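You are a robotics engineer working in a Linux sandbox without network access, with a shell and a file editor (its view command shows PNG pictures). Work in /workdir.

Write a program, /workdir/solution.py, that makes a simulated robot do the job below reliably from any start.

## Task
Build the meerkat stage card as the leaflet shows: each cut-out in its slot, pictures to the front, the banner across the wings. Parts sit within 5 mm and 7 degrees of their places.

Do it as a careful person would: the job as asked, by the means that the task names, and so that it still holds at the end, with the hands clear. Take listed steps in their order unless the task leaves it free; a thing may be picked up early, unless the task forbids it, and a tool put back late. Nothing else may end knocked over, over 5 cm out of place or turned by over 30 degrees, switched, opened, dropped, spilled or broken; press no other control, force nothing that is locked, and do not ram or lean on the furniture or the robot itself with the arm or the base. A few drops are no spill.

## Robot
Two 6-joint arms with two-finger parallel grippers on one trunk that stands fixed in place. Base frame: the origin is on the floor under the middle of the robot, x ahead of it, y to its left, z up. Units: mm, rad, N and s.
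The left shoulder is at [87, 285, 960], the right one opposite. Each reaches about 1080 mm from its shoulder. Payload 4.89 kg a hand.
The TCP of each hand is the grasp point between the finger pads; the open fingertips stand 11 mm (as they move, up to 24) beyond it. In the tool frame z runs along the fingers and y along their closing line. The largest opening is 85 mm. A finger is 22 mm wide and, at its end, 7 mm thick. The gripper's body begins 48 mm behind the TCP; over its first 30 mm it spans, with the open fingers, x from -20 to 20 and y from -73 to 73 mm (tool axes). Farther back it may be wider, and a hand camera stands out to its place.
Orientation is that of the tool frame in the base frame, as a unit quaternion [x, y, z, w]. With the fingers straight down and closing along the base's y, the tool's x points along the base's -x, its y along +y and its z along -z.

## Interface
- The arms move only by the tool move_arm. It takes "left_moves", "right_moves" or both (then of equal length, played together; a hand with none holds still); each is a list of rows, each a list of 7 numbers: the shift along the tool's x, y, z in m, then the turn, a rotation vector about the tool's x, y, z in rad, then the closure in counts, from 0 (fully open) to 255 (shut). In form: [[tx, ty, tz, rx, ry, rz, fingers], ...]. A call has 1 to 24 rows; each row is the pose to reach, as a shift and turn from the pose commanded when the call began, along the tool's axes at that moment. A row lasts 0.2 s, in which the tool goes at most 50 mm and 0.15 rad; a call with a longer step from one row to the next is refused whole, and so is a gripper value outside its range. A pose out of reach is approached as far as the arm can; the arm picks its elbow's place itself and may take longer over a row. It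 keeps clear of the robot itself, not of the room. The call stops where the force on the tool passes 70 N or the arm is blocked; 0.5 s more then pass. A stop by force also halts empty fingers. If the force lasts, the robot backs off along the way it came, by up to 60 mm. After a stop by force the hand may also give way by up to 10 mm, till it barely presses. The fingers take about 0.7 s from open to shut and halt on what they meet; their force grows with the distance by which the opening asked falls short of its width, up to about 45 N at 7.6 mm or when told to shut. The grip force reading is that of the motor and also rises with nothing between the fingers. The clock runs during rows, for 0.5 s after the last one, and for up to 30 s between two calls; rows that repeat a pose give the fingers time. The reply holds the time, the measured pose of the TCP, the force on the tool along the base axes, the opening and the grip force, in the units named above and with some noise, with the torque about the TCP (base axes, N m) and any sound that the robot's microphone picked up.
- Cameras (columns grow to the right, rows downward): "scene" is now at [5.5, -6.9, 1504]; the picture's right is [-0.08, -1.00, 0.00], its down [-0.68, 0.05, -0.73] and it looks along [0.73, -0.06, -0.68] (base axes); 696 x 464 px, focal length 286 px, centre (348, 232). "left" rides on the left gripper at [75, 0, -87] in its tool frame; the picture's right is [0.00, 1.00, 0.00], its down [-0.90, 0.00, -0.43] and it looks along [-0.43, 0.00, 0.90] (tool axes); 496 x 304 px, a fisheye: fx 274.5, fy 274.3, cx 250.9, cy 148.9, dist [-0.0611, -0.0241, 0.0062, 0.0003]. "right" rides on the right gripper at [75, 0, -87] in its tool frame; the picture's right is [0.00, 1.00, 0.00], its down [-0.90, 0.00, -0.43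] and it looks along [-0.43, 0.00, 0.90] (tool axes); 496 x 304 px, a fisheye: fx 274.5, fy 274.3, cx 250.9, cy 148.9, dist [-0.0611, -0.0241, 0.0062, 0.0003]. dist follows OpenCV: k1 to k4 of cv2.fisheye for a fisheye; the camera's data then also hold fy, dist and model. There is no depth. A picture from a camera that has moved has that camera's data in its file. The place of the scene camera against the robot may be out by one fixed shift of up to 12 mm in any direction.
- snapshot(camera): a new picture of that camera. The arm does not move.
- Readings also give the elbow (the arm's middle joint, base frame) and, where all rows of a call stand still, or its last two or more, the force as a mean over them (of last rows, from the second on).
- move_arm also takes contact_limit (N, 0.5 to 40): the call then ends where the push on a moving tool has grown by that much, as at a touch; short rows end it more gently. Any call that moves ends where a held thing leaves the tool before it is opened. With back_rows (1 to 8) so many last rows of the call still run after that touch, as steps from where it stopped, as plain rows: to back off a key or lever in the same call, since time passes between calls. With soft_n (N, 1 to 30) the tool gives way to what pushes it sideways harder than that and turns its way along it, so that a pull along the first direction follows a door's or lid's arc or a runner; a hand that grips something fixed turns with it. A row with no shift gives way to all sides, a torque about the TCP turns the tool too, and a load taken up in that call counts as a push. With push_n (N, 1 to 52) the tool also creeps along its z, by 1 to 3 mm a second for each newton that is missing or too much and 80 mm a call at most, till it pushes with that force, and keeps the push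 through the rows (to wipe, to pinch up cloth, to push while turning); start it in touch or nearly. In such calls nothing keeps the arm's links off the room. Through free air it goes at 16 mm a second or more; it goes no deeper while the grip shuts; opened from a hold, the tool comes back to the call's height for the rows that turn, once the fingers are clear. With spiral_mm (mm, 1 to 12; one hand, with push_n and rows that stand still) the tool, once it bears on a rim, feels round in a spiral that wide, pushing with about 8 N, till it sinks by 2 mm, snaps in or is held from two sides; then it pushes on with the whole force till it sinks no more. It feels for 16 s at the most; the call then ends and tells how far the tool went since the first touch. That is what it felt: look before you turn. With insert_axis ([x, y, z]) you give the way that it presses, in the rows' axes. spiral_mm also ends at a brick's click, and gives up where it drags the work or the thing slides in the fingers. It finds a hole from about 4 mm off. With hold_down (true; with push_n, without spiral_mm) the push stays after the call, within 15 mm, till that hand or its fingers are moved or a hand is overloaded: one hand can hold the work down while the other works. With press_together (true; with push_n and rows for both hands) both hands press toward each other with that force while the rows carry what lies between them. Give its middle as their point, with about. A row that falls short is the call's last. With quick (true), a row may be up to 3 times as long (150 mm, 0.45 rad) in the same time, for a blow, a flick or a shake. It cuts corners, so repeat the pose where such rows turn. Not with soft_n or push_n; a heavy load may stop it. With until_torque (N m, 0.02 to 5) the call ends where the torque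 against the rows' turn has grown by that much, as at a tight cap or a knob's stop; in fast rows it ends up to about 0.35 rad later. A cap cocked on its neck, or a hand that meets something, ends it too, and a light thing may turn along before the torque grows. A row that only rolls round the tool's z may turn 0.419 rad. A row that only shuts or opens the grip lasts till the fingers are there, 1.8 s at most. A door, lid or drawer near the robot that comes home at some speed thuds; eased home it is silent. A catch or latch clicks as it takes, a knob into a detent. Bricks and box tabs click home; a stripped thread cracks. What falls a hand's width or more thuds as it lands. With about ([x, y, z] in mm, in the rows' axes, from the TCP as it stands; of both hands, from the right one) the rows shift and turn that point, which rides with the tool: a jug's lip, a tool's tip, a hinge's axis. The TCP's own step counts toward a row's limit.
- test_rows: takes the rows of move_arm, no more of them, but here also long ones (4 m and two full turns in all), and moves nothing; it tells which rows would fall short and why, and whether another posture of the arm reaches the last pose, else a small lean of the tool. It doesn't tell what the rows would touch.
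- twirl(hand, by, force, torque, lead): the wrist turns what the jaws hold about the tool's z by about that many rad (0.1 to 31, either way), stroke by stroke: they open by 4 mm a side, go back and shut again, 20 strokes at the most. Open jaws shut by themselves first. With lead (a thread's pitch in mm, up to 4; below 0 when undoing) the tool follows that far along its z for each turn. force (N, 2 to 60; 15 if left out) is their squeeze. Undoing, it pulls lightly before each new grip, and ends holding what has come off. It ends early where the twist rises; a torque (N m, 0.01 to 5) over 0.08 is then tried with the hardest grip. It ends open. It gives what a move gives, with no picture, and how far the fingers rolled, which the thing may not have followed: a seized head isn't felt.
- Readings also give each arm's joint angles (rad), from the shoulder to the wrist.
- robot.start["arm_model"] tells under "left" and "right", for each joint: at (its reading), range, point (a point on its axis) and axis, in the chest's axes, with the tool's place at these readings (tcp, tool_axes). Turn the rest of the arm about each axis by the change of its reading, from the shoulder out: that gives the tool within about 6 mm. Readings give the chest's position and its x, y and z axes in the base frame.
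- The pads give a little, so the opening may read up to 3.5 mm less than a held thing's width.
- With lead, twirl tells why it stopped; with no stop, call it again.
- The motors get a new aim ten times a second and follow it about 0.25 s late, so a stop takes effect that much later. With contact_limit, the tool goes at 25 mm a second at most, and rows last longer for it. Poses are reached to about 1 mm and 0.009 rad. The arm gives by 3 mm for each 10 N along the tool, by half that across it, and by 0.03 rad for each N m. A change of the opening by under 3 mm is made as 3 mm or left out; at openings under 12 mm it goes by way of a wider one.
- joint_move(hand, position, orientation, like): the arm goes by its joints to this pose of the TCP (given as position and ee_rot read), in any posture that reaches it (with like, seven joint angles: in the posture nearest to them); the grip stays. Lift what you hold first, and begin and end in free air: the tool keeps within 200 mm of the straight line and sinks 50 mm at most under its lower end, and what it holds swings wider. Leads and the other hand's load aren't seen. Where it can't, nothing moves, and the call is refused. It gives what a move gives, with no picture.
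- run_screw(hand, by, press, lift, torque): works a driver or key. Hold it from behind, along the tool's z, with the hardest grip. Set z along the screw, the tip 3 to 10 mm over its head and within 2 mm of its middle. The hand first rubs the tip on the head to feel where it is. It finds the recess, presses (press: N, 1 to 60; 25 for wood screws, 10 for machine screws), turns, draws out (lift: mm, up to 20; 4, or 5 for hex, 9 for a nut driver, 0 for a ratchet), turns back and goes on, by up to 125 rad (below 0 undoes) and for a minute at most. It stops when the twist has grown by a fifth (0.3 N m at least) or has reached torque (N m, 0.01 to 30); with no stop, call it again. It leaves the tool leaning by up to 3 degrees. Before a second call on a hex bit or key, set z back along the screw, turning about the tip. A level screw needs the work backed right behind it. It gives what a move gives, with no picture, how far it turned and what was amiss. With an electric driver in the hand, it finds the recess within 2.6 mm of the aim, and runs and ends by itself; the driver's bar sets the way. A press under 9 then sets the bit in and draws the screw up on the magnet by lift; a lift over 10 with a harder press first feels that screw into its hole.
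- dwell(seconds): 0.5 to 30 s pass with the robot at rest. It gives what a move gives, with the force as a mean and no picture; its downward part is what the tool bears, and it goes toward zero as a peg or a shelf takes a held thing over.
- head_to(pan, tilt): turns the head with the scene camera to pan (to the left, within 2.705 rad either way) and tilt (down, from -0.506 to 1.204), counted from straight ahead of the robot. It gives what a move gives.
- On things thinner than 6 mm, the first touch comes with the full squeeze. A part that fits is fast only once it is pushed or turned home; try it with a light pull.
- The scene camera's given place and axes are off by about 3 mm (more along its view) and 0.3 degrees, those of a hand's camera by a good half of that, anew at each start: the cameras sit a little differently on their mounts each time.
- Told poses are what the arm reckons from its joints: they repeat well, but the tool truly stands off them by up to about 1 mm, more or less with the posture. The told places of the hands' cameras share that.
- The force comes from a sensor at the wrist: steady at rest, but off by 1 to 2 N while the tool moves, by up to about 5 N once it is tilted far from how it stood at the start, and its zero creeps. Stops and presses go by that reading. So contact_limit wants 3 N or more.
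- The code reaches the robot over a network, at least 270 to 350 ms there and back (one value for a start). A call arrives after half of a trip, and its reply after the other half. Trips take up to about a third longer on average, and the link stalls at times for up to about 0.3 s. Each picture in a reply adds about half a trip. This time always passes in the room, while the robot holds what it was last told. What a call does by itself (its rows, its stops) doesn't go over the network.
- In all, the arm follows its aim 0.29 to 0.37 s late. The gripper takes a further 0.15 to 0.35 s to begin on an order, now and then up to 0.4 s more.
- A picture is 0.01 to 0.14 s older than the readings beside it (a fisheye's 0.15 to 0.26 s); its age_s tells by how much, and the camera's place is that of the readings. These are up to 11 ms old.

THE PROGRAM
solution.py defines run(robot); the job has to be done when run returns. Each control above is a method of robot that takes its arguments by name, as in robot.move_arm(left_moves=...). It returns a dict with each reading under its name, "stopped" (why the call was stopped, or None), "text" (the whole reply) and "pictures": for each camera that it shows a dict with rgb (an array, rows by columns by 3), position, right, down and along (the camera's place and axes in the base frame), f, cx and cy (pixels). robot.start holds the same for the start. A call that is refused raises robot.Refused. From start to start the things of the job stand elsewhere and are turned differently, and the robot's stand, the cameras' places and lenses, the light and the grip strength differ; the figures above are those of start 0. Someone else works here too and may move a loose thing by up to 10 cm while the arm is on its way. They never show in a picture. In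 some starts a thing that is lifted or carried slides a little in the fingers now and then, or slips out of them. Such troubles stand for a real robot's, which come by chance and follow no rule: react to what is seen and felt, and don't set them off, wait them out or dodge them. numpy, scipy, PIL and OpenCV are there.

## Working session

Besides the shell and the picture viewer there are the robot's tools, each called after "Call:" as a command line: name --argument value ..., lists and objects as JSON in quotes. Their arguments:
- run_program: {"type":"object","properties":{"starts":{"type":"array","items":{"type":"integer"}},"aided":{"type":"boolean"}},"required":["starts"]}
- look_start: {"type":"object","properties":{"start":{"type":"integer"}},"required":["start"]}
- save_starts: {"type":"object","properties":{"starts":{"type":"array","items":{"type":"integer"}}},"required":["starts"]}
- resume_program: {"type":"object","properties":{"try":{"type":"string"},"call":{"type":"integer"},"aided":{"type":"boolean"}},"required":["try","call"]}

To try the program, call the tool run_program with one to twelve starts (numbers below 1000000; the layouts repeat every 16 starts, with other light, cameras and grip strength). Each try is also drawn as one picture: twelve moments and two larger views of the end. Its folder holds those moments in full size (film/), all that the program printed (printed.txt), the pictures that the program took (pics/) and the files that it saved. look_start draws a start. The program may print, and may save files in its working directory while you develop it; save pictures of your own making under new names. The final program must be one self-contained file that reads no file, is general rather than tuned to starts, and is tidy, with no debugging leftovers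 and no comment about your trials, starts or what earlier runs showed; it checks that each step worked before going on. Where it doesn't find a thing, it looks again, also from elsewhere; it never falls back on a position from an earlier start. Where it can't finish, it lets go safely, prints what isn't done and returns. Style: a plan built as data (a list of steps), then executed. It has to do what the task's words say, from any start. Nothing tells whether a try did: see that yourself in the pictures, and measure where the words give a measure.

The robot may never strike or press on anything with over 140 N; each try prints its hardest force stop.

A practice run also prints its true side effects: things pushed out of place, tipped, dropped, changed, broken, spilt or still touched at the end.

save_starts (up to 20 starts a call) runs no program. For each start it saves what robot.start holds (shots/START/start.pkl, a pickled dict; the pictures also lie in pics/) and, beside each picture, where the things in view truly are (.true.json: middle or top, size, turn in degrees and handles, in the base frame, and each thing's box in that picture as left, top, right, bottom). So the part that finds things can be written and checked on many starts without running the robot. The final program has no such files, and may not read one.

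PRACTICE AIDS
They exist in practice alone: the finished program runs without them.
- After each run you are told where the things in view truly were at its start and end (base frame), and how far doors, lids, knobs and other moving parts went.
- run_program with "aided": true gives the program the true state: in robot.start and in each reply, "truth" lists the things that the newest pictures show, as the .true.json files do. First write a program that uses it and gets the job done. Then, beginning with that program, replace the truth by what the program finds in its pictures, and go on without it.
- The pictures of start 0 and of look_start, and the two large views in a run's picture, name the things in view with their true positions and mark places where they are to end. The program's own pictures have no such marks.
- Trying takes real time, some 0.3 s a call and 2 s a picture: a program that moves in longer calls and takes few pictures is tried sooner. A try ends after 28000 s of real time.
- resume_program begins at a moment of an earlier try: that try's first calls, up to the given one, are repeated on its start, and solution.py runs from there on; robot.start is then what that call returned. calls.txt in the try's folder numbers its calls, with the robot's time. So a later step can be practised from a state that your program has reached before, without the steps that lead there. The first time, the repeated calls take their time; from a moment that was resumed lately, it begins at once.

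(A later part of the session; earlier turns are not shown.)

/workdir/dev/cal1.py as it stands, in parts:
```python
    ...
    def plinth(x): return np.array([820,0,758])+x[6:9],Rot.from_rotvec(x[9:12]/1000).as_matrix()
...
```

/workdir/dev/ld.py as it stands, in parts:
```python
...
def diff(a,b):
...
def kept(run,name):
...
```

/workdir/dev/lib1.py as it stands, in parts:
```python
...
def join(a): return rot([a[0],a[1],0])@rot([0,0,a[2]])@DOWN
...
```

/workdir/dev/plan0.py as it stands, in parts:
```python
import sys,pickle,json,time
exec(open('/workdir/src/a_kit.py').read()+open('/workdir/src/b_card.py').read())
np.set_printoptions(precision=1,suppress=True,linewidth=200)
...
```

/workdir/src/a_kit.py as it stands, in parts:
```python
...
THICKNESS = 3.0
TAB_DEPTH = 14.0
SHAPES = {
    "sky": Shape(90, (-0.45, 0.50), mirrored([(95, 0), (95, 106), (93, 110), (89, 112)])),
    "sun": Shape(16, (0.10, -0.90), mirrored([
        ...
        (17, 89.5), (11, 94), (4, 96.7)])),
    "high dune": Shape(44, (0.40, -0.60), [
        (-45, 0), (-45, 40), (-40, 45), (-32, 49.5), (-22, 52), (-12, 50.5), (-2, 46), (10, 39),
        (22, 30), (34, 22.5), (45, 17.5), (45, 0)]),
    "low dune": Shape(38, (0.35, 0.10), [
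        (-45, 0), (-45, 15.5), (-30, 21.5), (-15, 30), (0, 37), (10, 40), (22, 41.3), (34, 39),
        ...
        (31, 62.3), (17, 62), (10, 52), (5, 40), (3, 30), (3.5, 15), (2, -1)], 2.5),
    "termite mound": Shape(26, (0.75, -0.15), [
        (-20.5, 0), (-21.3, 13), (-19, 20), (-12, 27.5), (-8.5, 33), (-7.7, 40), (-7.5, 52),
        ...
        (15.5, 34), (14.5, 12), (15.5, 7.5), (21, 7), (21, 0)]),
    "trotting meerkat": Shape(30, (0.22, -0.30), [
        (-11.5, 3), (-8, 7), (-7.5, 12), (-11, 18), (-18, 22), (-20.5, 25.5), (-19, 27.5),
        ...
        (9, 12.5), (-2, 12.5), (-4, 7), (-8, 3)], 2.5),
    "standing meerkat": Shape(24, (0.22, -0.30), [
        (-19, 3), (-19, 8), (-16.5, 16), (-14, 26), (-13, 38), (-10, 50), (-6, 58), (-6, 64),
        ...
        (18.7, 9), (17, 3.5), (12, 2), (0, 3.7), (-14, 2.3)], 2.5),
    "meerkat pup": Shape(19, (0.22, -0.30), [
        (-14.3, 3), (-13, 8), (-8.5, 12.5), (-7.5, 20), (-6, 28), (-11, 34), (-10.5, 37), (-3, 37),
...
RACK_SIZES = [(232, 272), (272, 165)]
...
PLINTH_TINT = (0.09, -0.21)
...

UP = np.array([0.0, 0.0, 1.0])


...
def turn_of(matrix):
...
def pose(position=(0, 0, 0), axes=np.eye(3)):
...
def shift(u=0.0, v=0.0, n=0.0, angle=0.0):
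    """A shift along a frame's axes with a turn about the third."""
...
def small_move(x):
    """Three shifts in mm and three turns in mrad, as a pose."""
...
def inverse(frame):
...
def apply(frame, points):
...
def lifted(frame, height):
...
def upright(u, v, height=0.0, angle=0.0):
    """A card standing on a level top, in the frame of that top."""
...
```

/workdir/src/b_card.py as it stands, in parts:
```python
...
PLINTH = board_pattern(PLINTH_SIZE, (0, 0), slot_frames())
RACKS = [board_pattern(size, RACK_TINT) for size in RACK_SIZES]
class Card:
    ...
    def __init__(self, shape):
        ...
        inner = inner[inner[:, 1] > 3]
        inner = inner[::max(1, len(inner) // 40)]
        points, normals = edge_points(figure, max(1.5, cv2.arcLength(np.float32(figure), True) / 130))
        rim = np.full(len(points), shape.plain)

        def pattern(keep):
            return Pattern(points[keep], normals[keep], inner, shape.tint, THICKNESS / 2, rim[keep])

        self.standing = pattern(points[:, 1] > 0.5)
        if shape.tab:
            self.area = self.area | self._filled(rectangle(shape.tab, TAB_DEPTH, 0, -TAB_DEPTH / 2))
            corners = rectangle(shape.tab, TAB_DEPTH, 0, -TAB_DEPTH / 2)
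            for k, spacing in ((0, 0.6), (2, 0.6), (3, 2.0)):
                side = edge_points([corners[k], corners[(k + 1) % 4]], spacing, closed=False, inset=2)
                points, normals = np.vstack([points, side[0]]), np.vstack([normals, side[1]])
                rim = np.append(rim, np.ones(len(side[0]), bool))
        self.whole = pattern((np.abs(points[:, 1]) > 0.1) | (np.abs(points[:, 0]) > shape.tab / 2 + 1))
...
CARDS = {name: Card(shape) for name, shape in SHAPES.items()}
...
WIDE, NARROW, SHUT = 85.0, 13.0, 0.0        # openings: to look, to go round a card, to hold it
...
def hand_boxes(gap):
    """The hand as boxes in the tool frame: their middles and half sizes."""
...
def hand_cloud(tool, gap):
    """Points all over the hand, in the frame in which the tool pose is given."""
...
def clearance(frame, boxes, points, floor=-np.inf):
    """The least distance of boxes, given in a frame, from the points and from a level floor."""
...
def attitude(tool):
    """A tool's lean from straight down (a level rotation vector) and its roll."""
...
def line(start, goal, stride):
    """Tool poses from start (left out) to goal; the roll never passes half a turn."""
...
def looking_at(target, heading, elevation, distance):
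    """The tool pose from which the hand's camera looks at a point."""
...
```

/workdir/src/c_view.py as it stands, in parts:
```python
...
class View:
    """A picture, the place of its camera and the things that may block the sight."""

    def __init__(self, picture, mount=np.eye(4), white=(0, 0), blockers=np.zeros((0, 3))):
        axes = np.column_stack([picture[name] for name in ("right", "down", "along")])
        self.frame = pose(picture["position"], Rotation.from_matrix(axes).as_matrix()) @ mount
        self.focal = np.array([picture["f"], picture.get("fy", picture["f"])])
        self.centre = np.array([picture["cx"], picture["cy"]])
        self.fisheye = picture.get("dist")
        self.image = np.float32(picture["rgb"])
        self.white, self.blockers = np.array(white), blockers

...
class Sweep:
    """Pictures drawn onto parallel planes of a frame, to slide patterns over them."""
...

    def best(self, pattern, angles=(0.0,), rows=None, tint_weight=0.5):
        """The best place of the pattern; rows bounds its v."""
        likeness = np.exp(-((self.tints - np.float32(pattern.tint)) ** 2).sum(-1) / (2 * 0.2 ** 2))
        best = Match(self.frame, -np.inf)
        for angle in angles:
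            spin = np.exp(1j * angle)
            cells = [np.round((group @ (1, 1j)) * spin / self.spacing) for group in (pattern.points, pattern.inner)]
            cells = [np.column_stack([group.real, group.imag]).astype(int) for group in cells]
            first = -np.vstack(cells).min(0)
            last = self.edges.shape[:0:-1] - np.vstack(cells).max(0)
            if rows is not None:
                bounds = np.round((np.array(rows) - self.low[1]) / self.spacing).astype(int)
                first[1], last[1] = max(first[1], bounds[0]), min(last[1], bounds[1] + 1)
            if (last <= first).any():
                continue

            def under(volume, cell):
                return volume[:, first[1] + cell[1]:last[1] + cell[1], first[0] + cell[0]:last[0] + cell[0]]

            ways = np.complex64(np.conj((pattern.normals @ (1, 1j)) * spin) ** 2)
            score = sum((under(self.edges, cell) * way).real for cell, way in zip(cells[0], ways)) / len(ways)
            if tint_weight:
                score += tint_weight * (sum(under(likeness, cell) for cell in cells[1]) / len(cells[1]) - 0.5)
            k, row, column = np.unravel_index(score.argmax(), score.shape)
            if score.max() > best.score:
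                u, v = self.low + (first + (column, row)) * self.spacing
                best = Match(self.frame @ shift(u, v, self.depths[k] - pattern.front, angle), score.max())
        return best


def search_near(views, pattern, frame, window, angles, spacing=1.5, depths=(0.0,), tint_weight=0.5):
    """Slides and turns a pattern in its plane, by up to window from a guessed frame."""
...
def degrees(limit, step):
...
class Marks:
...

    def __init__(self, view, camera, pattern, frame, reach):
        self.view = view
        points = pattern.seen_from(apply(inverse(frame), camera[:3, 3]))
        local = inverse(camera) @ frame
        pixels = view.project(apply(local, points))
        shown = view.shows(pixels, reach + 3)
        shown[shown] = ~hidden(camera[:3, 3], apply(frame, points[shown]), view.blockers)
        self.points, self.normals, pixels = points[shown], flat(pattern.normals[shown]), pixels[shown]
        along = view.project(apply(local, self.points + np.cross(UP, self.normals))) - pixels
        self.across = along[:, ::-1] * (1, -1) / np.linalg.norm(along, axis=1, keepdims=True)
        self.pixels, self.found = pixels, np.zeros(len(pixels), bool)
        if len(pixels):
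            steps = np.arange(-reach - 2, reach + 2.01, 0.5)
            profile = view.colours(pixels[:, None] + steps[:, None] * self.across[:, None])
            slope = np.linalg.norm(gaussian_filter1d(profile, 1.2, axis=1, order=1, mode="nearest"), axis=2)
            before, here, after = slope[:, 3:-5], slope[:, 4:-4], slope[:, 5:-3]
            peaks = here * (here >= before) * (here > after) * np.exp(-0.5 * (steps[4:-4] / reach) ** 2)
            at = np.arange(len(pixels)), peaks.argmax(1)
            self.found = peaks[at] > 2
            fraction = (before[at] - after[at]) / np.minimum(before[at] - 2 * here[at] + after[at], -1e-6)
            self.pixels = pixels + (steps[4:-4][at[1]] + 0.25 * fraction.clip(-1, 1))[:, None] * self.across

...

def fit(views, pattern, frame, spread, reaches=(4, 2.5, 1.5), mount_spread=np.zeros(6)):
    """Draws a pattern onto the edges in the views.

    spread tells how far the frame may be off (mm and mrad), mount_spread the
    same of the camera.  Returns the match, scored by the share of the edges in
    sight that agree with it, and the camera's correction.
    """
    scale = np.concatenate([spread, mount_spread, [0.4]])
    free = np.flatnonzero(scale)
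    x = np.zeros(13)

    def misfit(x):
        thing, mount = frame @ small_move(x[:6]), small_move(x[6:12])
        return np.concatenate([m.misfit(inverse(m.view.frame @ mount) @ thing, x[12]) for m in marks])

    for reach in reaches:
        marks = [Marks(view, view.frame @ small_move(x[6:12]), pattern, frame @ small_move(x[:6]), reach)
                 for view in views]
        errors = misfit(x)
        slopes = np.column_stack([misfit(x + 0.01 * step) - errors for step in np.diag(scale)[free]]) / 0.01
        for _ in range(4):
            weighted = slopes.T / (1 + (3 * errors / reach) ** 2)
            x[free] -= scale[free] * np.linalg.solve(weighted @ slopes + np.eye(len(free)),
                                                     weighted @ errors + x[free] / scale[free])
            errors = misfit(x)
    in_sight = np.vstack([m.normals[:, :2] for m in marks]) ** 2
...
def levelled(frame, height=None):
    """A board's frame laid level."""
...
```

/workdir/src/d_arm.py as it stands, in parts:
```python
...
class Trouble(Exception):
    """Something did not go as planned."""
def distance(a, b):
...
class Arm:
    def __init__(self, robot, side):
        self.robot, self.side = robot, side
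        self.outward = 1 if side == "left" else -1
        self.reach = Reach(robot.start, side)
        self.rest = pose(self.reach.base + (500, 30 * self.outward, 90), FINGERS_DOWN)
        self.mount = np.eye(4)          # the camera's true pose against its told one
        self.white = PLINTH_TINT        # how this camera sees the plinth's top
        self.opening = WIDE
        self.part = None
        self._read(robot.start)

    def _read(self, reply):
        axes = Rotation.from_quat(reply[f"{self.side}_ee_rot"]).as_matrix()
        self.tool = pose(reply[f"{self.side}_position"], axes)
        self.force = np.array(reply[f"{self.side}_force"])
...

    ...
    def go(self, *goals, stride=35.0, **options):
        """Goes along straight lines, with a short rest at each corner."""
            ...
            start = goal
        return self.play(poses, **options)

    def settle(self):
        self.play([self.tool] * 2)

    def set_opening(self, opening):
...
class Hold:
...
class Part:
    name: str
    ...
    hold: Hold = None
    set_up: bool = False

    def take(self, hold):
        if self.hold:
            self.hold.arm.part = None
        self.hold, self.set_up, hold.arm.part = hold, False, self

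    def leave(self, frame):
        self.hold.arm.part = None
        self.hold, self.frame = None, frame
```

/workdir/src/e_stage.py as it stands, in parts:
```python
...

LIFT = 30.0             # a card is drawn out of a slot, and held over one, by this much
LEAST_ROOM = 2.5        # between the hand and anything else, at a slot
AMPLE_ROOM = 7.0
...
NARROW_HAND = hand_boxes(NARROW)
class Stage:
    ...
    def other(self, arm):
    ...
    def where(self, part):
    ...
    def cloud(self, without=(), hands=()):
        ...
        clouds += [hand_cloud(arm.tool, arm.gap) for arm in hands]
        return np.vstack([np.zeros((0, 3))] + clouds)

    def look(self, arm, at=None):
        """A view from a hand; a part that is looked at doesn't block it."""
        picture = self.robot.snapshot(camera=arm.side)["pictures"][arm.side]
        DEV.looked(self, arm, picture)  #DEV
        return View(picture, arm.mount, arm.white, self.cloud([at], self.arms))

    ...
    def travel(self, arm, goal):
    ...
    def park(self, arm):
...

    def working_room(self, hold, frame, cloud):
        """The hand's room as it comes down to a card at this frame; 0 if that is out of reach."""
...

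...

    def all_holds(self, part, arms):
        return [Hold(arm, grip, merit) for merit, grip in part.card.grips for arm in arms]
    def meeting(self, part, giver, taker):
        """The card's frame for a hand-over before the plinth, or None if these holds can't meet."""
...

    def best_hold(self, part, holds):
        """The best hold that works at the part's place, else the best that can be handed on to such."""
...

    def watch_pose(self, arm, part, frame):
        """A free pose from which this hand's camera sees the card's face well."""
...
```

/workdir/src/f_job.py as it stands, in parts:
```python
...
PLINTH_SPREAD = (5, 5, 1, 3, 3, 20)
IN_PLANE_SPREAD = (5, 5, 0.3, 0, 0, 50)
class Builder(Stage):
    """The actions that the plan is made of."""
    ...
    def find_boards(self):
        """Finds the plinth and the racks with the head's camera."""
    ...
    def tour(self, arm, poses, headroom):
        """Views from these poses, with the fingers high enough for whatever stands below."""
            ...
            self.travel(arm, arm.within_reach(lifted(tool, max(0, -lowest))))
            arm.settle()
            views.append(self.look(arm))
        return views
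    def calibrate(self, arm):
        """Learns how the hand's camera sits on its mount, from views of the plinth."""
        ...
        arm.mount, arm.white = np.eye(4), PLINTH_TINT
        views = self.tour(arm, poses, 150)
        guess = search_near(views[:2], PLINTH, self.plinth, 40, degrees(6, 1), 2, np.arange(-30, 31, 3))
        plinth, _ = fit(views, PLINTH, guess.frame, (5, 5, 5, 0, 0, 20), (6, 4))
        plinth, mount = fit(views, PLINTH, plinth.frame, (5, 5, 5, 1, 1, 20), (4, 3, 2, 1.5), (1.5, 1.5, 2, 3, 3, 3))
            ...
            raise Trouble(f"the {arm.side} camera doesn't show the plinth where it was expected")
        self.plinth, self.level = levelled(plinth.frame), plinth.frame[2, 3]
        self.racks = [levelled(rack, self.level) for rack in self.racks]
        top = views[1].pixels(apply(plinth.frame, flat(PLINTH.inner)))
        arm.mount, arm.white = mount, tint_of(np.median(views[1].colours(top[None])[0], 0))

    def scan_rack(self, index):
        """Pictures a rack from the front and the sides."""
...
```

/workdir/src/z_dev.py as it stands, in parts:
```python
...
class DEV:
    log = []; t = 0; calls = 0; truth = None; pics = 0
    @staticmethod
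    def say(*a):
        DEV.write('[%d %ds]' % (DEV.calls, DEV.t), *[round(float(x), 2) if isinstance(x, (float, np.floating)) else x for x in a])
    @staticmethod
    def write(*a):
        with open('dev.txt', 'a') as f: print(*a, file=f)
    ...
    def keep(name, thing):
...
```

View /workdir/pics/m1.png

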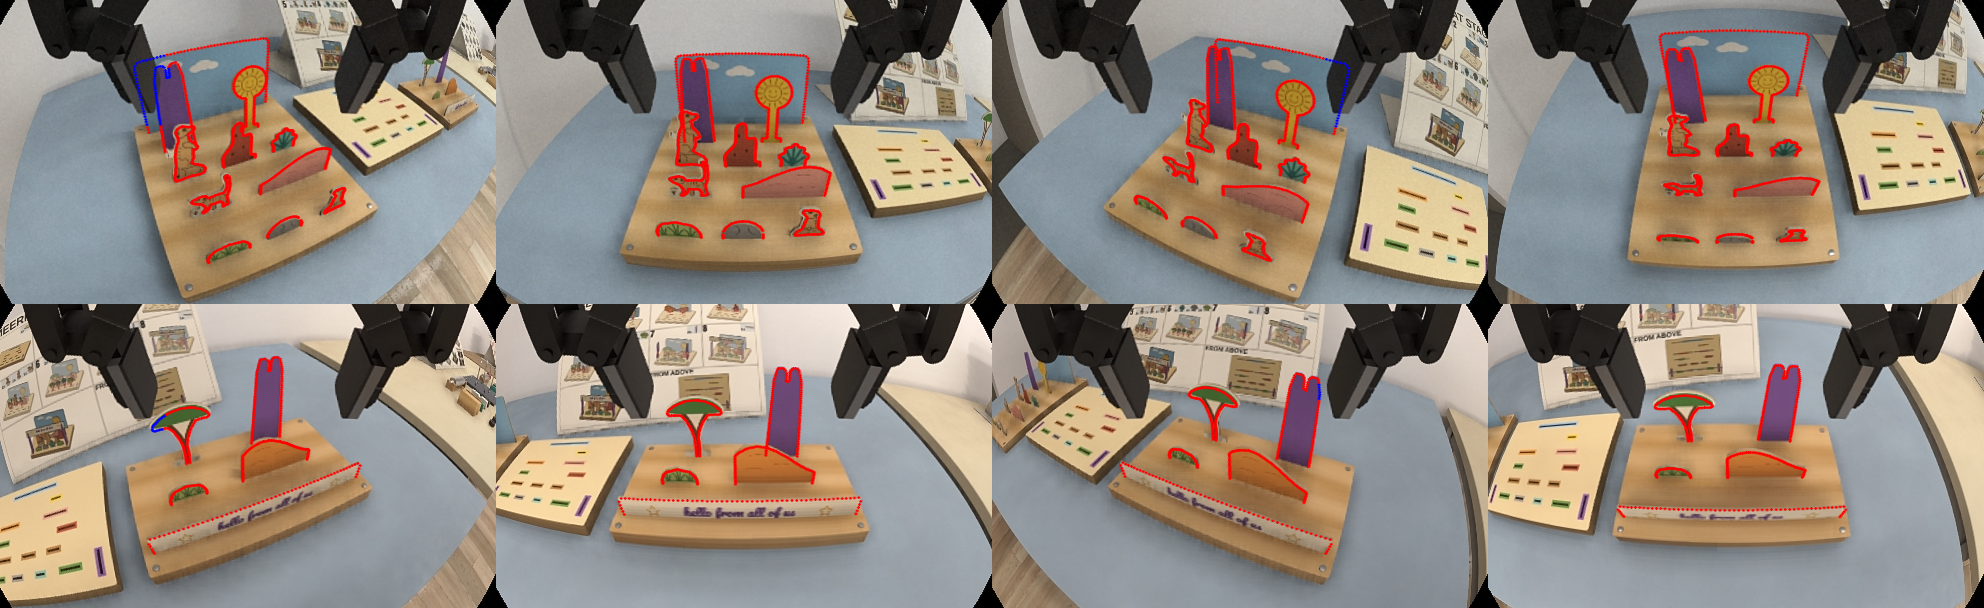

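```bash
cd /workdir && python3 - <<'EOF'
import re
s=open('src/a_kit.py').read()
T={'sky':(-0.30,0.36),'sun':(0.13,-0.78),'low dune':(0.30,0.08),'termite mound':(0.61,-0.08),'trotting meerkat':(0.18,-0.19),'standing meerkat':(0.18,-0.19),'meerkat pup':(0.18,-0.19),'grass':(-0.17,-0.30),'boulder':(-0.02,0.13),'aloe':(-0.49,0.10),'wing':(0.22,0.71),'high dune':(0.34,-0.43),'tree':(-0.40,-0.33),'banner':(-0.02,0.11)}
for n,t in T.items():
    s,k=re.subn(r'("%s": Shape\(\d+, )\([^)]*\)'%n,r'\g<1>(%.2f, %.2f)'%t,s); assert k==1
open('src/a_kit.py','w').write(s)
s=open('src/b_card.py').read()
s=s.replace("self.standing = pattern(points[:, 1] > 0.5)","self.standing = pattern(points[:, 1] > -0.1)")
open('src/b_card.py','w').write(s)
EOF
cat > dev/t6.py <<'EOF'
exec(open('/workdir/dev/ld.py').read())
NOM={'sky':[(915,275)],'sun':[(860,235)],'high dune':[(805,-335)],'low dune':[(750,230)],'tree':[(860,-240)],'termite mound':[(805,275)],'trotting meerkat':[(750,330)],'standing meerkat':[(805,337)],'meerkat pup':[(695,213)],'grass':[(695,335),(805,-225)],'boulder':[(695,275)],'aloe':[(805,213)],'wing':[(860,335),(860,-350)],'banner':[(750,-295)]}
for run,(dx,dy) in (('011_start20',(50,50)),('011_start22',(0,-50))):
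    pl,racks=kept(run,'state')
    for i in (0,1):
        V=kept(run,'rack%d'%i); t=time.time()
        g=search_near(V,RACKS[i],racks[i],30,degrees(4,1),2.5)
        r,_=fit(V,RACKS[i],g.frame,(5,5,0,0,0,20)); print('rack',r.frame[:3,3],r.score,diff(shift(angle=-np.pi/2),r.frame)[5])
        w,h=RACK_SIZES[i]
        S=Sweep(V,r.frame@upright(0,0),(-w/2-16,-6),(w/2+16,128),2,np.arange(-h/2+5,h/2-5,2.5)); print(time.time()-t)
        for n,c in CARDS.items():
            m=S.best(c.standing,rows=(0,0))
            f,_=fit(V,c.standing,m.frame,(3,0.4,3,5,4,3),(3,2,1.5))
            e=min(((f.frame[:3,3]-(x+dx,y+dy,758)) for x,y in NOM[n]),key=np.linalg.norm)
            print('  %-17s %.2f %.2f'%(n,m.score,f.score),e if np.linalg.norm(e)<10 else '-',diff(shift(angle=-np.pi/2)@upright(0,0),f.frame)[3:] if np.linalg.norm(e)<10 else '')
        print(time.time()-t)
EOF
python3 dev/t6.py
```

```text
rack [851.38 326.21 759.69] 0.6157407407407407 0.7616610657993417
0.7254126071929932
  sky               0.61 0.80 [-1.96  1.41  0.83] [-5.03  0.57 -1.16]
  sun               0.98 0.96 [-0.96  1.42  0.43] [-3.62  1.01  1.44]
  high dune         0.20 0.64 - 
  low dune          0.92 0.94 [-0.65  1.25  0.71] [-4.04  4.72  0.3 ]
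  tree              -0.00 0.39 - 
  termite mound     1.04 0.91 [-0.2   1.46  0.54] [-1.97 -0.89 -1.19]
  trotting meerkat  0.80 0.88 [-0.53  1.24  1.07] [-0.54  1.26 -0.56]
  standing meerkat  0.84 0.94 [-0.88  1.    0.53] [-2.44  0.4   0.64]
  meerkat pup       0.79 0.92 [-0.29  1.47  1.2 ] [-3.15  1.37  0.36]
  grass             0.89 0.80 [-0.48  1.1   1.4 ] [ 3.17 -0.22 -0.21]
  boulder           0.96 0.75 [-0.43  1.47  0.85] [-1.66  0.35 -0.02]
  aloe              0.81 0.72 [-1.06  2.3   1.33] [-0.03  0.5   0.72]
  wing              0.76 0.74 [-0.94  1.13  0.52] [-0.38  0.41  0.54]
  banner            0.23 0.39 - 
1.3815481662750244
rack [ 855.72 -244.47  759.69] 0.9070631970260223 -1.7923823322386117
0.49569082260131836
  sky               0.18 0.44 - 
  sun               0.08 0.59 - 
  high dune         1.03 0.85 [1.23 0.47 1.49] [-1.44 -3.75  0.12]
  low dune          0.26 0.56 - 
  tree              0.95 0.99 [ 1.83 -0.33  1.64] [-1.14  0.6   1.94]
  termite mound     0.01 0.30 - 
  trotting meerkat  0.37 0.41 - 
  standing meerkat  0.30 0.15 - 
  meerkat pup       0.37 0.31 - 
  grass             0.96 0.73 [1.8  0.55 1.78] [ 2.1  -2.89 -0.32]
  boulder           0.63 0.46 - 
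  aloe              0.08 0.45 - 
  wing              1.07 0.83 [1.61 0.19 1.05] [-1.56 -2.   -0.24]
  banner            1.01 0.76 [0.13 0.   1.61] [0.89 6.61 2.85]
1.12455153465271
rack [802.35 224.25 759.18] 0.6355140186915887 -0.5226681555749322
0.6963808536529541
  sky               0.64 0.81 [-0.56 -0.78  0.55] [-5.48  0.2   0.09]
  sun               1.00 0.97 [-0.03 -0.62  0.49] [-3.   -0.05  2.26]
  high dune         0.20 0.59 - 
  low dune          1.01 0.96 [ 0.01 -0.75  0.79] [-3.45  5.18  1.26]
  tree              -0.02 0.36 - 
  termite mound     1.07 0.95 [ 0.65 -0.47  0.44] [-0.25 -1.5   0.03]
  trotting meerkat  0.78 0.93 [ 0.19 -0.61  0.93] [-0.51 -0.72 -0.8 ]
  standing meerkat  0.88 0.95 [-0.31 -0.92  0.49] [-4.07 -0.03  1.43]
  meerkat pup       0.82 0.89 [ 0.26 -0.35  1.19] [-2.73 -0.09  0.45]
  grass             0.91 0.78 [ 0.28 -0.51  0.83] [ 2.75 -1.04  0.06]
  boulder           1.02 0.86 [ 0.28 -0.45  0.59] [-1.74 -0.7   0.03]
  aloe              0.83 0.73 [ 0.56 -0.09  0.7 ] [-0.66 -1.62  0.2 ]
  wing              0.83 0.81 [-0.09 -0.78  0.35] [ 0.8  -0.99  1.72]
  banner            0.23 0.29 - 
1.3520495891571045
rack [ 804.58 -346.85  759.18] 0.929368029739777 0.6437820692788481
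0.45662736892700195
  sky               0.16 0.29 - 
  sun               0.03 0.45 - 
  high dune         1.07 0.85 [-0.04 -1.46  1.45] [ 2.39 -0.32  1.07]
  low dune          0.29 0.52 - 
  tree              0.93 0.99 [ 0.25 -2.34  1.34] [-0.74  2.75  2.04]
  termite mound     0.02 0.35 - 
  trotting meerkat  0.36 0.28 - 
  standing meerkat  0.28 0.19 - 
  meerkat pup       0.37 0.38 - 
  grass             0.98 0.83 [ 0.19 -1.82  1.33] [ 2.58 -0.12 -0.32]
  boulder           0.57 0.48 - 
  aloe              0.08 0.42 - 
  wing              1.06 0.77 [ 0.4  -1.81  1.  ] [1.29 0.6  1.82]
  banner            0.89 0.71 [ 0.05 -1.74  1.27] [0.64 1.18 0.03]
0.9836177825927734
```

```bash
cd /workdir && python3 - <<'EOF'
def sub(path,*pairs):
    s=open(path).read()
    for a,b in zip(pairs[::2],pairs[1::2]):
        assert s.count(a)==1,(path,a,s.count(a)); s=s.replace(a,b)
    open(path,'w').write(s)
import inspect
open('dev/ed.py','w').write('''def sub(path,*pairs):
    path='/workdir/src/'+path
    s=open(path).read()
    for a,b in zip(pairs[::2],pairs[1::2]):
        assert s.count(a)==1,(path,a,s.count(a)); s=s.replace(a,b)
    open(path,'w').write(s)
''')
sub('src/c_view.py',
"def __init__(self, view, camera, pattern, frame, reach):","def __init__(self, view, camera, pattern, frame, reach, blockers):",
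"apply(frame, points[shown]), view.blockers)","apply(frame, points[shown]), np.vstack([view.blockers, blockers]))",
"def fit(views, pattern, frame, spread, reaches=(4, 2.5, 1.5), mount_spread=np.zeros(6)):","def fit(views, pattern, frame, spread, reaches=(4, 2.5, 1.5), mount_spread=np.zeros(6), blockers=NOTHING):",
"frame @ small_move(x[:6]), reach)\n","frame @ small_move(x[:6]), reach, blockers)\n",
"blockers=np.zeros((0, 3))):","blockers=NOTHING):",
"    def best(self, pattern,","""    def forget(self, pattern, frame):
        \"\"\"Wipes out a thing that has been found, so that its like can be found too.\"\"\"
        u, _, depth = apply(inverse(self.frame), frame[:3, 3])
        columns = self.low[0] + self.spacing * np.arange(self.edges.shape[2])
        near = np.ix_(np.abs(self.depths - depth) < 14, np.arange(self.edges.shape[1]),
                      np.abs(columns - u) < np.abs(pattern.points[:, 0]).max() + 3)
        self.edges[near], self.tints[near] = 0, np.inf

    def best(self, pattern,""")
sub('src/a_kit.py',"UP = np.array([0.0, 0.0, 1.0])","UP = np.array([0.0, 0.0, 1.0])\nNOTHING = np.zeros((0, 3))")
sub('src/d_arm.py',
"        self.white = PLINTH_TINT ","        self.offset = np.zeros(3)       # makes its positions agree with the other arm's\n        self.white = PLINTH_TINT ",
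'pose(reply[f"{self.side}_position"], axes)','pose(reply[f"{self.side}_position"] + self.offset, axes)',
"""        return self.play(poses, **options)

    def settle(self):
        self.play([self.tool] * 2)
""","""        return self.play(poses + [start], **options)

    def nudge(self, way, rows=1):
        self.play([pose(way * (k + 1) / rows) @ self.tool for k in range(rows)] + [pose(way) @ self.tool] * 2)
""",
"    set_up: bool = False\n","""    set_up: bool = False

    @property
    def depth(self):
        \"\"\"How far it goes into its slot; the banner's notches and those of the wings add up.\"\"\"
        return TAB_DEPTH if self.card.shape.tab else TAB_DEPTH + WING_NOTCH

    @property
    def lift(self):
        return self.depth + HOVER
""")
sub('src/a_kit.py',"TAB_DEPTH = 14.0\n","TAB_DEPTH = 14.0\nWING_NOTCH = 16.0\n")
sub('src/e_stage.py',
"LIFT = 30.0             # a card is drawn out of a slot, and held over one, by this much","HOVER = 16.0            # a card is drawn clear of a slot, and held over one, by this much",
"np.vstack([np.zeros((0, 3))] + clouds)","np.vstack([NOTHING] + clouds)",
"""    def look(self, arm, at=None):
        \"\"\"A view from a hand; a part that is looked at doesn't block it.\"\"\"
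""","""    def look(self, arm):
""",
"return View(picture, arm.mount, arm.white, self.cloud([at], self.arms))","""view = View(picture, arm.mount, arm.white, self.cloud(self.parts, self.arms))
        view.frame = pose(arm.offset) @ view.frame
        return view""")
s=open('src/e_stage.py').read()
a=s.index("    def working_room"); b=s.index("    def all_holds")
s=s[:a]+'''    def working_room(self, part, hold, frames, cloud):
        """The hand's least room as it comes down to the card at each of these frames."""
        tools = [lifted(frame @ hold.grip, height) for height in np.linspace(0, part.lift, 4) for frame in frames]
        room = min([AMPLE_ROOM] + [hold.arm.reach(tool) / 2.5 for tool in tools[::-1][:len(frames)]])
        for tool in tools:
            if room >= LEAST_ROOM:
                room = min(room, clearance(tool, NARROW_HAND, cloud, self.level))
        return room

    def serving(self, part, holds, frames, only_best=False):
        """Those of the holds that work at these frames, with less merit where they are cramped."""
        cloud, found = self.cloud([part]), []
        for hold in holds:
            if only_best and any(other.merit >= hold.merit for other in found):
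                break
            room = self.working_room(part, hold, frames, cloud)
            if room >= LEAST_ROOM:
                found.append(Hold(hold.arm, hold.grip, hold.merit - 0.5 * (AMPLE_ROOM - room)))
        return sorted(found, key=lambda hold: -hold.merit)

'''+s[b:]
a=s.index("    def best_hold"); b=s.index("    def watch_pose")
s=s[:a]+'''    def best_hold(self, part, holds, frames=()):
        """Of the holds that work at these frames, the best that works at the part's place too,
        else the best from which the part can be handed on to such a hold."""
        goal = self.goal(part)
        direct = self.serving(part, holds, [*frames, goal], only_best=True)
        if direct:
            return direct[0]
        pairs = product(self.serving(part, holds, frames), self.serving(part, self.all_holds(part, self.arms), [goal]))
        for first, second in sorted(pairs, key=lambda pair: -pair[0].merit - pair[1].merit):
            if self.meeting(part, first, second) is not None:
                return first
        raise Trouble(f"there is no way to bring the {part.name} to its place")

'''+s[b:]
open('src/e_stage.py','w').write(s)
s=open('src/f_job.py').read()
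s=s.replace("np.zeros((0, 3))","NOTHING").replace("            arm.settle()\n","")
s=s.replace("""        self.plinth, self.level = levelled(plinth.frame), plinth.frame[2, 3]
        self.racks = [levelled(rack, self.level) for rack in self.racks]
""","""        if arm is self.arms[0]:
            self.plinth, self.level = levelled(plinth.frame), plinth.frame[2, 3]
            self.racks = [levelled(rack, self.level) for rack in self.racks]
        else:
            arm.offset = self.plinth[:3, 3] - plinth.frame[:3, 3]
            arm.tool = pose(arm.offset) @ arm.tool
""")
s=s.replace("""        views = self.tour(arm, poses, 150)
""","""        views = self.tour(arm, poses, 150)
        DEV.keep("cal" + arm.side, views)  #DEV
""")
s=s[:s.index("    def scan_rack")]+'''    def scan_rack(self, index, step_back):
        """Pictures a rack from the front and the sides, and draws the views onto its upright planes."""
        rack, (width, depth) = self.racks[index], RACK_SIZES[index]
        arm = min(self.arms, key=lambda arm: np.linalg.norm(arm.reach.base - rack[:3, 3]))
        self.park(self.other(arm))
        arm.set_opening(WIDE)
        poses = [looking_at(apply(rack, (0, 70 - depth / 2 - step_back, 30)), heading, elevation, 300)
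                 for heading, elevation in ((-25, 40), (0, 33), (25, 40), (0, 50))]
        views = self.tour(arm, poses, 145)
        DEV.keep(f"rack{index}", views)  #DEV
        guess = search_near(views, RACKS[index], rack, 30, degrees(4, 1), 2.5)
        rack = self.racks[index] = fit(views, RACKS[index], guess.frame, (5, 5, 0, 0, 0, 20))[0].frame
        return views, Sweep(views, rack @ upright(0, 0), (-width / 2 - 16, -6), (width / 2 + 16, 128), 2,
                            np.arange(5 - depth / 2, depth / 2 - 5, 2.5))

    def find_in_racks(self, parts, step_back=0):
        scans = [self.scan_rack(index, step_back) for index in range(len(self.racks))]
        for part in self.parts:
            for _, sweep in scans if part.frame is not None and not part.set_up else ():
                sweep.forget(part.card.standing, part.frame)
        for part in parts:
            pattern = part.card.standing
            guess, views, sweep = max(((sweep.best(pattern, rows=(0, 0)), views, sweep) for views, sweep in scans),
                                      key=lambda entry: entry[0].score)
            match, _ = fit(views, pattern, guess.frame, (3, 0.4, 3, 3, 3, 2), (3, 2, 1.5))
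            DEV.say("found", part.name, guess.score, match.score, match.frame[:3, 3])  #DEV
            if guess.score > 0.45 and match.score > 0.55:
                part.frame = match.frame
                sweep.forget(pattern, part.frame)

    def find_parts(self):
        """Finds the cut-outs in the racks, and gives like ones the nearer of their places."""
        for step_back in (0, -60, 50):
            missing = [part for part in self.parts if part.frame is None]
            if missing:
                self.find_in_racks(missing, step_back)
        for a, b in zip(self.parts, self.parts[1:]):
            if a.name == b.name and a.frame is not None and b.frame is not None:
                if (a.frame - b.frame)[:3, 3] @ (self.goal(a) - self.goal(b))[:3, 3] < 0:
                    a.frame, b.frame = b.frame, a.frame

    def plinth_in(self, view):
        """The plinth's frame as this view has it; the plinth is loose and may have shifted."""
        guess, cards = levelled(self.plinth, self.level), self.cloud()
        match, _ = fit([view], PLINTH, guess, PLINTH_SPREAD, (5, 3, 1.5), blockers=cards)
        DEV.say("plinth", match.score, DEV.diff(guess, match.frame))  #DEV
        if match.score < 0.55:
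            guess = search_near([view], PLINTH, guess, 120, degrees(30, 1.5), 2, tint_weight=0.3).frame
            match, _ = fit([view], PLINTH, guess, PLINTH_SPREAD, blockers=apply(guess @ inverse(self.plinth), cards))
            DEV.say("plinth again", match.score, DEV.diff(self.plinth, match.frame))  #DEV
        if match.score < 0.45:
            raise Trouble("the plinth is not in sight")
        return match.frame

    def card_in(self, view, part, pattern):
        """Where the view has the card, which keeps to the plane where it should be."""
        guess = search_near([view], pattern, self.where(part), 14, degrees(16, 2), 1.0)
        match, _ = fit([view], pattern, guess.frame, IN_PLANE_SPREAD, (3, 2, 1.5), blockers=self.cloud([part]))
        DEV.say("card", part.name, guess.score, match.score, DEV.diff(self.where(part), match.frame))  #DEV
        DEV.keep(f"{DEV.calls:03}_{part.name}", (view, part.name, self.where(part), match.frame, self.plinth, self.cloud([part])))  #DEV
        return match

    def measure_grip(self, part, view):
        match = self.card_in(view, part, part.card.whole)
        if match.score < 0.4:
            raise Trouble(f"the {part.name} can't be made out in the fingers")
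        moved = inverse(self.where(part)) @ match.frame
        part.hold.grip = inverse(shift(*moved[:2, 3], 0, turn_of(moved)[2])) @ part.hold.grip

    def watch(self, part, frame):
        """Brings the free hand's camera before the card."""
        watcher = self.other(part.hold.arm)
        watcher.set_opening(WIDE)
        self.travel(watcher, self.watch_pose(watcher, part, frame))
        return watcher

    # Handling a cut-out

    def grasp(self, part, hold, tool, clear):
        """Goes from the pose clear of the card to the grip, and shuts the fingers on it."""
        arm = hold.arm
        arm.set_opening(NARROW)
        self.travel(arm, clear)
        if not arm.go(tool, stride=5, contact_limit=8):
            arm.set_opening(SHUT)
            if abs(arm.gap - THICKNESS) < 1.5:
                return True
        arm.set_opening(NARROW)
        arm.go(clear, stride=8)
        return False

    def take(self, part):
        if part.hold:
            return
        if part.frame is None:
            raise Trouble(f"the {part.name} was not found")
        arms = sorted(self.arms, key=lambda arm: np.linalg.norm(arm.reach.base - part.frame[:3, 3]))
        hold = self.best_hold(part, self.all_holds(part, arms), [part.frame])
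        DEV.hold("take", part, hold)  #DEV
        self.park(self.other(hold.arm))
        tool = part.frame @ hold.grip
        if not self.grasp(part, hold, tool, lifted(tool, part.lift)):
            part.frame = None
            raise Trouble(f"the fingers missed the {part.name}")
        part.take(hold)
        hold.arm.go(lifted(hold.arm.tool, part.lift), stride=6)

    def pass_on(self, part):
        """Hands the part over until a hand holds it so that it can be put in its place."""
        for _ in range(4):
            giver = part.hold
            if self.serving(part, [giver], [self.goal(part)]):
                return
            takers = [hold for hold in self.all_holds(part, [self.other(giver.arm)])
                      if self.meeting(part, giver, hold) is not None]
            taker = self.best_hold(part, takers)
            DEV.hold("pass", part, taker)  #DEV
            self.park(taker.arm)
            self.travel(giver.arm, self.meeting(part, giver, taker) @ giver.grip)
            self.measure_grip(part, self.look(self.watch(part, self.where(part))))
            if clearance(taker.grip, NARROW_HAND, hand_cloud(giver.grip, giver.arm.gap)) < LEAST_ROOM:
                continue
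            tool = self.where(part) @ taker.grip
            if not self.grasp(part, taker, tool, tool @ shift(n=-45)):
                raise Trouble(f"the {taker.arm.side} hand missed the {part.name}")
            part.take(taker)
            giver.arm.set_opening(giver.arm.gap + NARROW - THICKNESS)
            giver.arm.go(giver.arm.tool @ shift(n=-45), stride=10)
            self.park(giver.arm)
        raise Trouble(f"no hand has a hold with which to place the {part.name}")

    def line_up(self, part):
        """Holds the part over its slot, as both hands' cameras see it."""
        arm, watcher = part.hold.arm, None
        for _ in range(4):
            aim = self.goal(part) @ part.hold.grip
            self.travel(arm, lifted(aim, part.lift))
            watcher = watcher or self.watch(part, lifted(self.goal(part), part.lift / 2))
            self.plinth = self.plinth_in(self.look(arm))
            view = self.look(watcher)
            view.frame = self.plinth @ inverse(self.plinth_in(view)) @ view.frame
            self.measure_grip(part, view)
            if distance(aim, self.goal(part) @ part.hold.grip) < 4:
                return
        raise Trouble(f"the {part.name} doesn't stay over its slot")

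    def insert(self, part):
        """Lowers the part; if it lands on the rim, slides it to and fro under a light press."""
        arm, card = part.hold.arm, self.goal(part)
        goal = card @ part.hold.grip
        arm.go(lifted(goal, part.depth + 3), stride=5)
        unloaded = arm.force[2]

        def height():
            return arm.tool[2, 3] - goal[2, 3]

        def lower(force):
            arm.go(lifted(arm.tool, -height() - 1.5), stride=1.2, contact_limit=force)
            DEV.say("  lowered to", height(), arm.force[2] - unloaded)  #DEV

        lower(3)
        for step in FEEL_STEPS:
            if height() < part.depth - 3.5:
                break
            arm.nudge(step * card[:3, 2])
            if arm.force[2] - unloaded < 1.5:
                lower(3)
        for force in (4, 6):
            if 2 < height() < part.depth - 3.5:
                lower(force)
        if height() > 3:
            arm.go(lifted(goal, part.lift), stride=5)
            raise Trouble(f"the {part.name} doesn't go into its slot")
        part.leave(card)
        part.set_up = True
        arm.set_opening(NARROW)
        arm.go(lifted(arm.tool, part.lift), stride=8)
        self.watcher = self.other(arm)

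    def confirm(self, part):
        view = self.look(self.watcher)
        view.frame = self.plinth @ inverse(self.plinth_in(view)) @ view.frame
        match = self.card_in(view, part, part.card.standing if part.card.shape.tab else part.card.whole)
        error = inverse(self.goal(part)) @ match.frame
        if match.score < 0.4 or np.linalg.norm(error[:2, 3]) > 4 or abs(turn_of(error)[2]) > np.radians(5):
            raise Trouble(f"the {part.name} doesn't stand in its place")

    def withdraw(self):
        for arm in sorted(self.arms, key=lambda arm: arm.tool[0, 3]):
            self.park(arm)


FEEL_STEPS = [1] * 2 + [-1] * 5 + [1] * 7 + [-1] * 9


# ----------------------------------------------------------------- the plan

def run(robot):
    builder = Builder(robot)
    builder.find_boards()
    for arm in builder.arms:
        builder.calibrate(arm)
    builder.find_parts()
    for part in builder.parts:
        for attempt in range(2):
            try:
                for action in (builder.take, builder.pass_on, builder.line_up, builder.insert, builder.confirm):
                    action(part)
                break
            except Trouble as trouble:
                DEV.say("TROUBLE", trouble)  #DEV
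                print("trouble", trouble)
                if part.set_up:
                    break
        if part.hold:
            break
    builder.withdraw()
'''
open('src/f_job.py','w').write(s)
s=open('src/z_dev.py').read()
s+='''    @staticmethod
    def hold(what, part, hold):
        g = hold.grip
        DEV.say('==', what, part.name, hold.arm.side, 'lean', round(np.degrees(np.arctan2(g[0, 2], -g[1, 2]))), 'tips', apply(g, (0, 0, 24))[:2].round(1), 'cam', np.sign(g[0, 0]), 'merit', hold.merit)
'''
open('src/z_dev.py','w').write(s)
EOF
cat > dev/dry.py <<'EOF'
# planner dry run without perception
exec(open('/workdir/dev/ld.py').read())
NOM={'sky':[(915,275)],'sun':[(860,235)],'high dune':[(805,-335)],'low dune':[(750,230)],'tree':[(860,-240)],'termite mound':[(805,275)],'trotting meerkat':[(750,330)],'standing meerkat':[(805,337)],'meerkat pup':[(695,213)],'grass':[(695,335),(805,-225)],'boulder':[(695,275)],'aloe':[(805,213)],'wing':[(860,335),(860,-350)],'banner':[(750,-295)]}
class R:
    start=pickle.load(open('/workdir/shots/0/start.pkl','rb'))
def play(self,poses,**o):
    self.tool=poses[-1]; self.gap=self.opening or 3.0; DEV.rows+=len(poses)
    r=min(self.reach(p) for p in poses)
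    if r<0: print('   OUT OF REACH',r)
    return False
DEV.rows=0
Arm.play=play; DEV.write=staticmethod(lambda *a: None)
def hold(what,part,hold):
    g=hold.grip; print(what,part.name[:9],hold.arm.side[0],round(np.degrees(np.arctan2(g[0,2],-g[1,2]))),apply(g,(0,0,24))[:2].round().astype(int),round(hold.merit,1),end=' | ')
DEV.hold=hold
Builder.look=lambda s,a:type('V',(),{'frame':np.eye(4)})(); Builder.plinth_in=lambda s,v:s.plinth; Builder.measure_grip=lambda s,p,v:None
def make(dx,dy):
    b=Builder(R); b.plinth=shift(820+dx,dy,758,-np.pi/2); b.level=758; used={}
    b.racks=[shift(804+dx,276+dy,758,-np.pi/2),shift(805+dx,-295+dy,758,-np.pi/2)]
    for p in b.parts:
        k=used[p.name]=used.get(p.name,-1)+1; x,y=NOM[p.name][k]; p.frame=shift(x+dx,y+dy,758,-np.pi/2)@upright(0,0)
    for a in b.arms: a.tool=a.rest
    return b
if __name__=='__main__':
  for dx,dy in eval(sys.argv[1]):
    b=make(dx,dy); t0=time.time(); print('\n#',dx,dy)
    for p in b.parts:
        t=time.time()
        try:
            for a in (b.take,b.pass_on,b.line_up,b.insert): a(p)
        except Trouble as e:
            print('TROUBLE',e,end=' | ')
            if p.hold: p.leave(None)
            p.set_up=True
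            for a in b.arms: a.tool=a.rest
        if time.time()-t>3: print('(%.0fs)'%(time.time()-t),end=' ')
    b.withdraw(); print('\ntime',time.time()-t0,DEV.rows)
EOF
python3 dev/dry.py "[(0,0),(50,50)]"
```

```text
# 0 0
take sky l 30 [-3 96] -0.2 | take sun l 20 [ 4 83] -0.7 | take high dune r -10 [-31  44] -4.6 | TROUBLE the left hand has no free way | take low dune r -40 [15 24] -1.1 | take termite m l 0 [ 1 30] 0.7 | take tree r 0 [ 1 64] 0.8 | take trotting  r -40 [12 41] -3.4 | take meerkat p l 0 [-4 14] 0.7 | take standing  l 0 [ 1 54] 0.1 | take boulder l 0 [-6 14] -2.3 | take aloe l -20 [-4 11] -0.3 | take grass l 10 [-4 12] -1.3 | take grass r 0 [1 8] -0.0 | take wing l 0 [  1 100] 0.8 | take wing r 0 [  1 100] 0.8 | take banner r 0 [-3 12] -0.1 | 
time 5.857356071472168 1765

# 50 50
take sky l 20 [-94  39] -7.2 | TROUBLE the left hand has no free way | take sun l 30 [ 8 84] -3.1 | take high dune r -40 [ 5 18] -0.6 | TROUBLE the left hand has no free way | take low dune r -40 [15 24] -1.1 | take termite m l 10 [ 1 36] -0.3 | take tree r -30 [-2 66] -0.0 | TROUBLE the left hand has no free way | take trotting  l -30 [18 36] -4.4 | take meerkat p l 0 [-4 14] 0.7 | take standing  l 0 [ 1 54] 0.1 | take boulder l 0 [-6 14] -2.3 | take aloe l -20 [-4 11] -0.3 | take grass l 10 [-4 12] -1.3 | take grass r 0 [1 8] -0.0 | take wing l 0 [  1 100] 0.8 | take wing r 0 [  1 100] 0.8 | take banner r -10 [-2 12] -0.3 | 
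time 7.921328783035278 3308
```

```bash
cd /workdir && cat > dev/t7.py <<'EOF'
__name__='x'
exec(open('/workdir/dev/dry.py').read())
for dx,dy in [(0,0),(0,-50),(50,0),(50,50),(50,-50)]:
    b=make(dx,dy); p=b.parts[0]; cloud=b.cloud([p]); out=[]
    for h in b.all_holds(p,b.arms[:1]):
        fr=[p.frame,b.goal(p)]
        r=[min(h.arm.reach(lifted(f@h.grip,z)) for z in(0,30)) for f in fr]
        if min(r)<3: continue
        c=min(clearance(lifted(p.frame@h.grip,z),NARROW_HAND,cloud,758) for z in (0,15,30))
        if c<1: continue
        g=h.grip; out.append('%d %s m%.1f r%d/%d c%.1f'%(round(np.degrees(np.arctan2(g[0,2],-g[1,2]))),apply(g,(0,0,24))[:2].round().astype(int),h.merit,*r,c))
    print(dx,dy,len(out),' | '.join(out[:9]))
b=make(0,0)
for p in b.parts[:2]: p.set_up=True
p=b.parts[2]; b.take(p); b.travel(p.hold.arm,lifted(b.goal(p)@p.hold.grip,30))
w=b.arms[0]; g=b.watch_pose(w,p,lifted(b.goal(p),15)); print(g,attitude(g))
cloud=b.cloud(hands=[b.arms[1]])
for r in ([w.tool,g],[w.tool,pose((-130,0,0))@g,g]):
    print([ (round(w.reach(t)),round(clearance(t,hand_boxes(85),cloud,758))) for l in zip(r,r[1:]) for t in line(*l,25)])
EOF
python3 dev/t7.py
```

```text
0 0 407 20 [ 5 94] m0.2 r50/7 c33.4 | 20 [-6 94] m-0.0 r50/11 c26.7 | 30 [-3 96] m-0.2 r54/28 c22.4 | 30 [ 9 95] m-0.2 r54/24 c28.1 | 20 [16 94] m-0.3 r49/3 c37.8 | 40 [ 1 98] m-0.4 r57/43 c17.6 | 20 [-17  94] m-0.5 r51/15 c22.8 | 20 [  3 100] m-0.5 r48/7 c35.1 | 40 [14 97] m-0.6 r57/39 c22.8
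0 -50 319 30 [-3 96] m-0.2 r53/11 c22.4 | 30 [ 9 95] m-0.2 r52/7 c28.1 | 40 [ 1 98] m-0.4 r58/27 c17.6 | 40 [14 97] m-0.6 r58/23 c22.8 | 30 [-15  96] m-0.7 r54/15 c20.5 | 40 [-13  97] m-0.9 r58/32 c17.2 | 30 [  6 101] m-0.9 r51/7 c30.3 | 30 [ -6 101] m-1.1 r52/11 c25.0 | 30 [-26  95] m-1.1 r54/20 c20.8
50 0 31 50 [ -2 104] m-1.6 r6/7 c15.8 | 50 [ 13 104] m-1.6 r8/3 c18.0 | 40 [-39  98] m-2.0 r4/5 c20.4 | 50 [-17 104] m-2.2 r4/11 c15.8 | 50 [  9 107] m-2.3 r7/4 c19.3 | 40 [-52  97] m-2.5 r3/7 c24.8 | 50 [ -6 107] m-2.5 r5/8 c18.1 | 40 [-44 103] m-2.9 r3/5 c23.8 | 50 [  6 110] m-3.0 r6/5 c20.7
50 50 14 40 [ 1 98] m-0.4 r3/7 c17.6 | 40 [14 97] m-0.6 r4/4 c22.8 | 40 [ 10 103] m-1.3 r3/4 c24.3 | 50 [ 28 104] m-2.3 r4/12 c24.9 | 50 [ 43 104] m-2.9 r6/8 c29.0 | 50 [ 24 108] m-2.9 r3/12 c25.0 | 50 [ 58 104] m-3.5 r7/5 c28.9 | 50 [ 39 107] m-3.5 r5/9 c31.9 | 50 [ 54 107] m-4.1 r6/5 c32.0
50 -50 72 60 [-21 106] m-2.6 r7/9 c13.5 | 60 [-39 106] m-3.3 r5/14 c21.5 | 50 [-47 104] m-3.4 r7/6 c25.3 | 50 [-71  98] m-3.5 r5/12 c35.9 | 40 [-81  84] m-3.6 r7/5 c34.8 | 60 [-27 109] m-3.6 r6/10 c16.7 | 50 [-36 107] m-3.7 r7/3 c21.4 | 50 [-78  92] m-3.8 r5/14 c35.9 | 50 [-79  80] m-3.8 r6/16 c35.9
take high dune r -10 [-31  44] -4.6 | [[ -0.71   0.     0.7  777.93]
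 [  0.     1.     0.    48.  ]
 [ -0.7    0.    -0.71 853.5 ]
 [  0.     0.     0.     1.  ]] [ 0.   -0.78 -0.  ]
[(319, 40), (326, 40), (333, 40), (338, 40), (343, 40), (346, 40), (349, 40), (349, 40), (349, 40), (347, 40), (343, 40), (338, 40), (331, 40), (322, 40), (313, 40), (301, 40), (289, 34), (274, 29), (259, 31), (242, 26)]
[(324, 40), (338, 40), (351, 40), (362, 40), (373, 40), (383, 40), (391, 40), (398, 40), (403, 40), (406, 40), (407, 40), (407, 40), (404, 40), (400, 40), (394, 40), (385, 40), (375, 40), (363, 40), (349, 40), (332, 40), (315, 40), (297, 40), (279, 40), (261, 40), (242, 26)]
```

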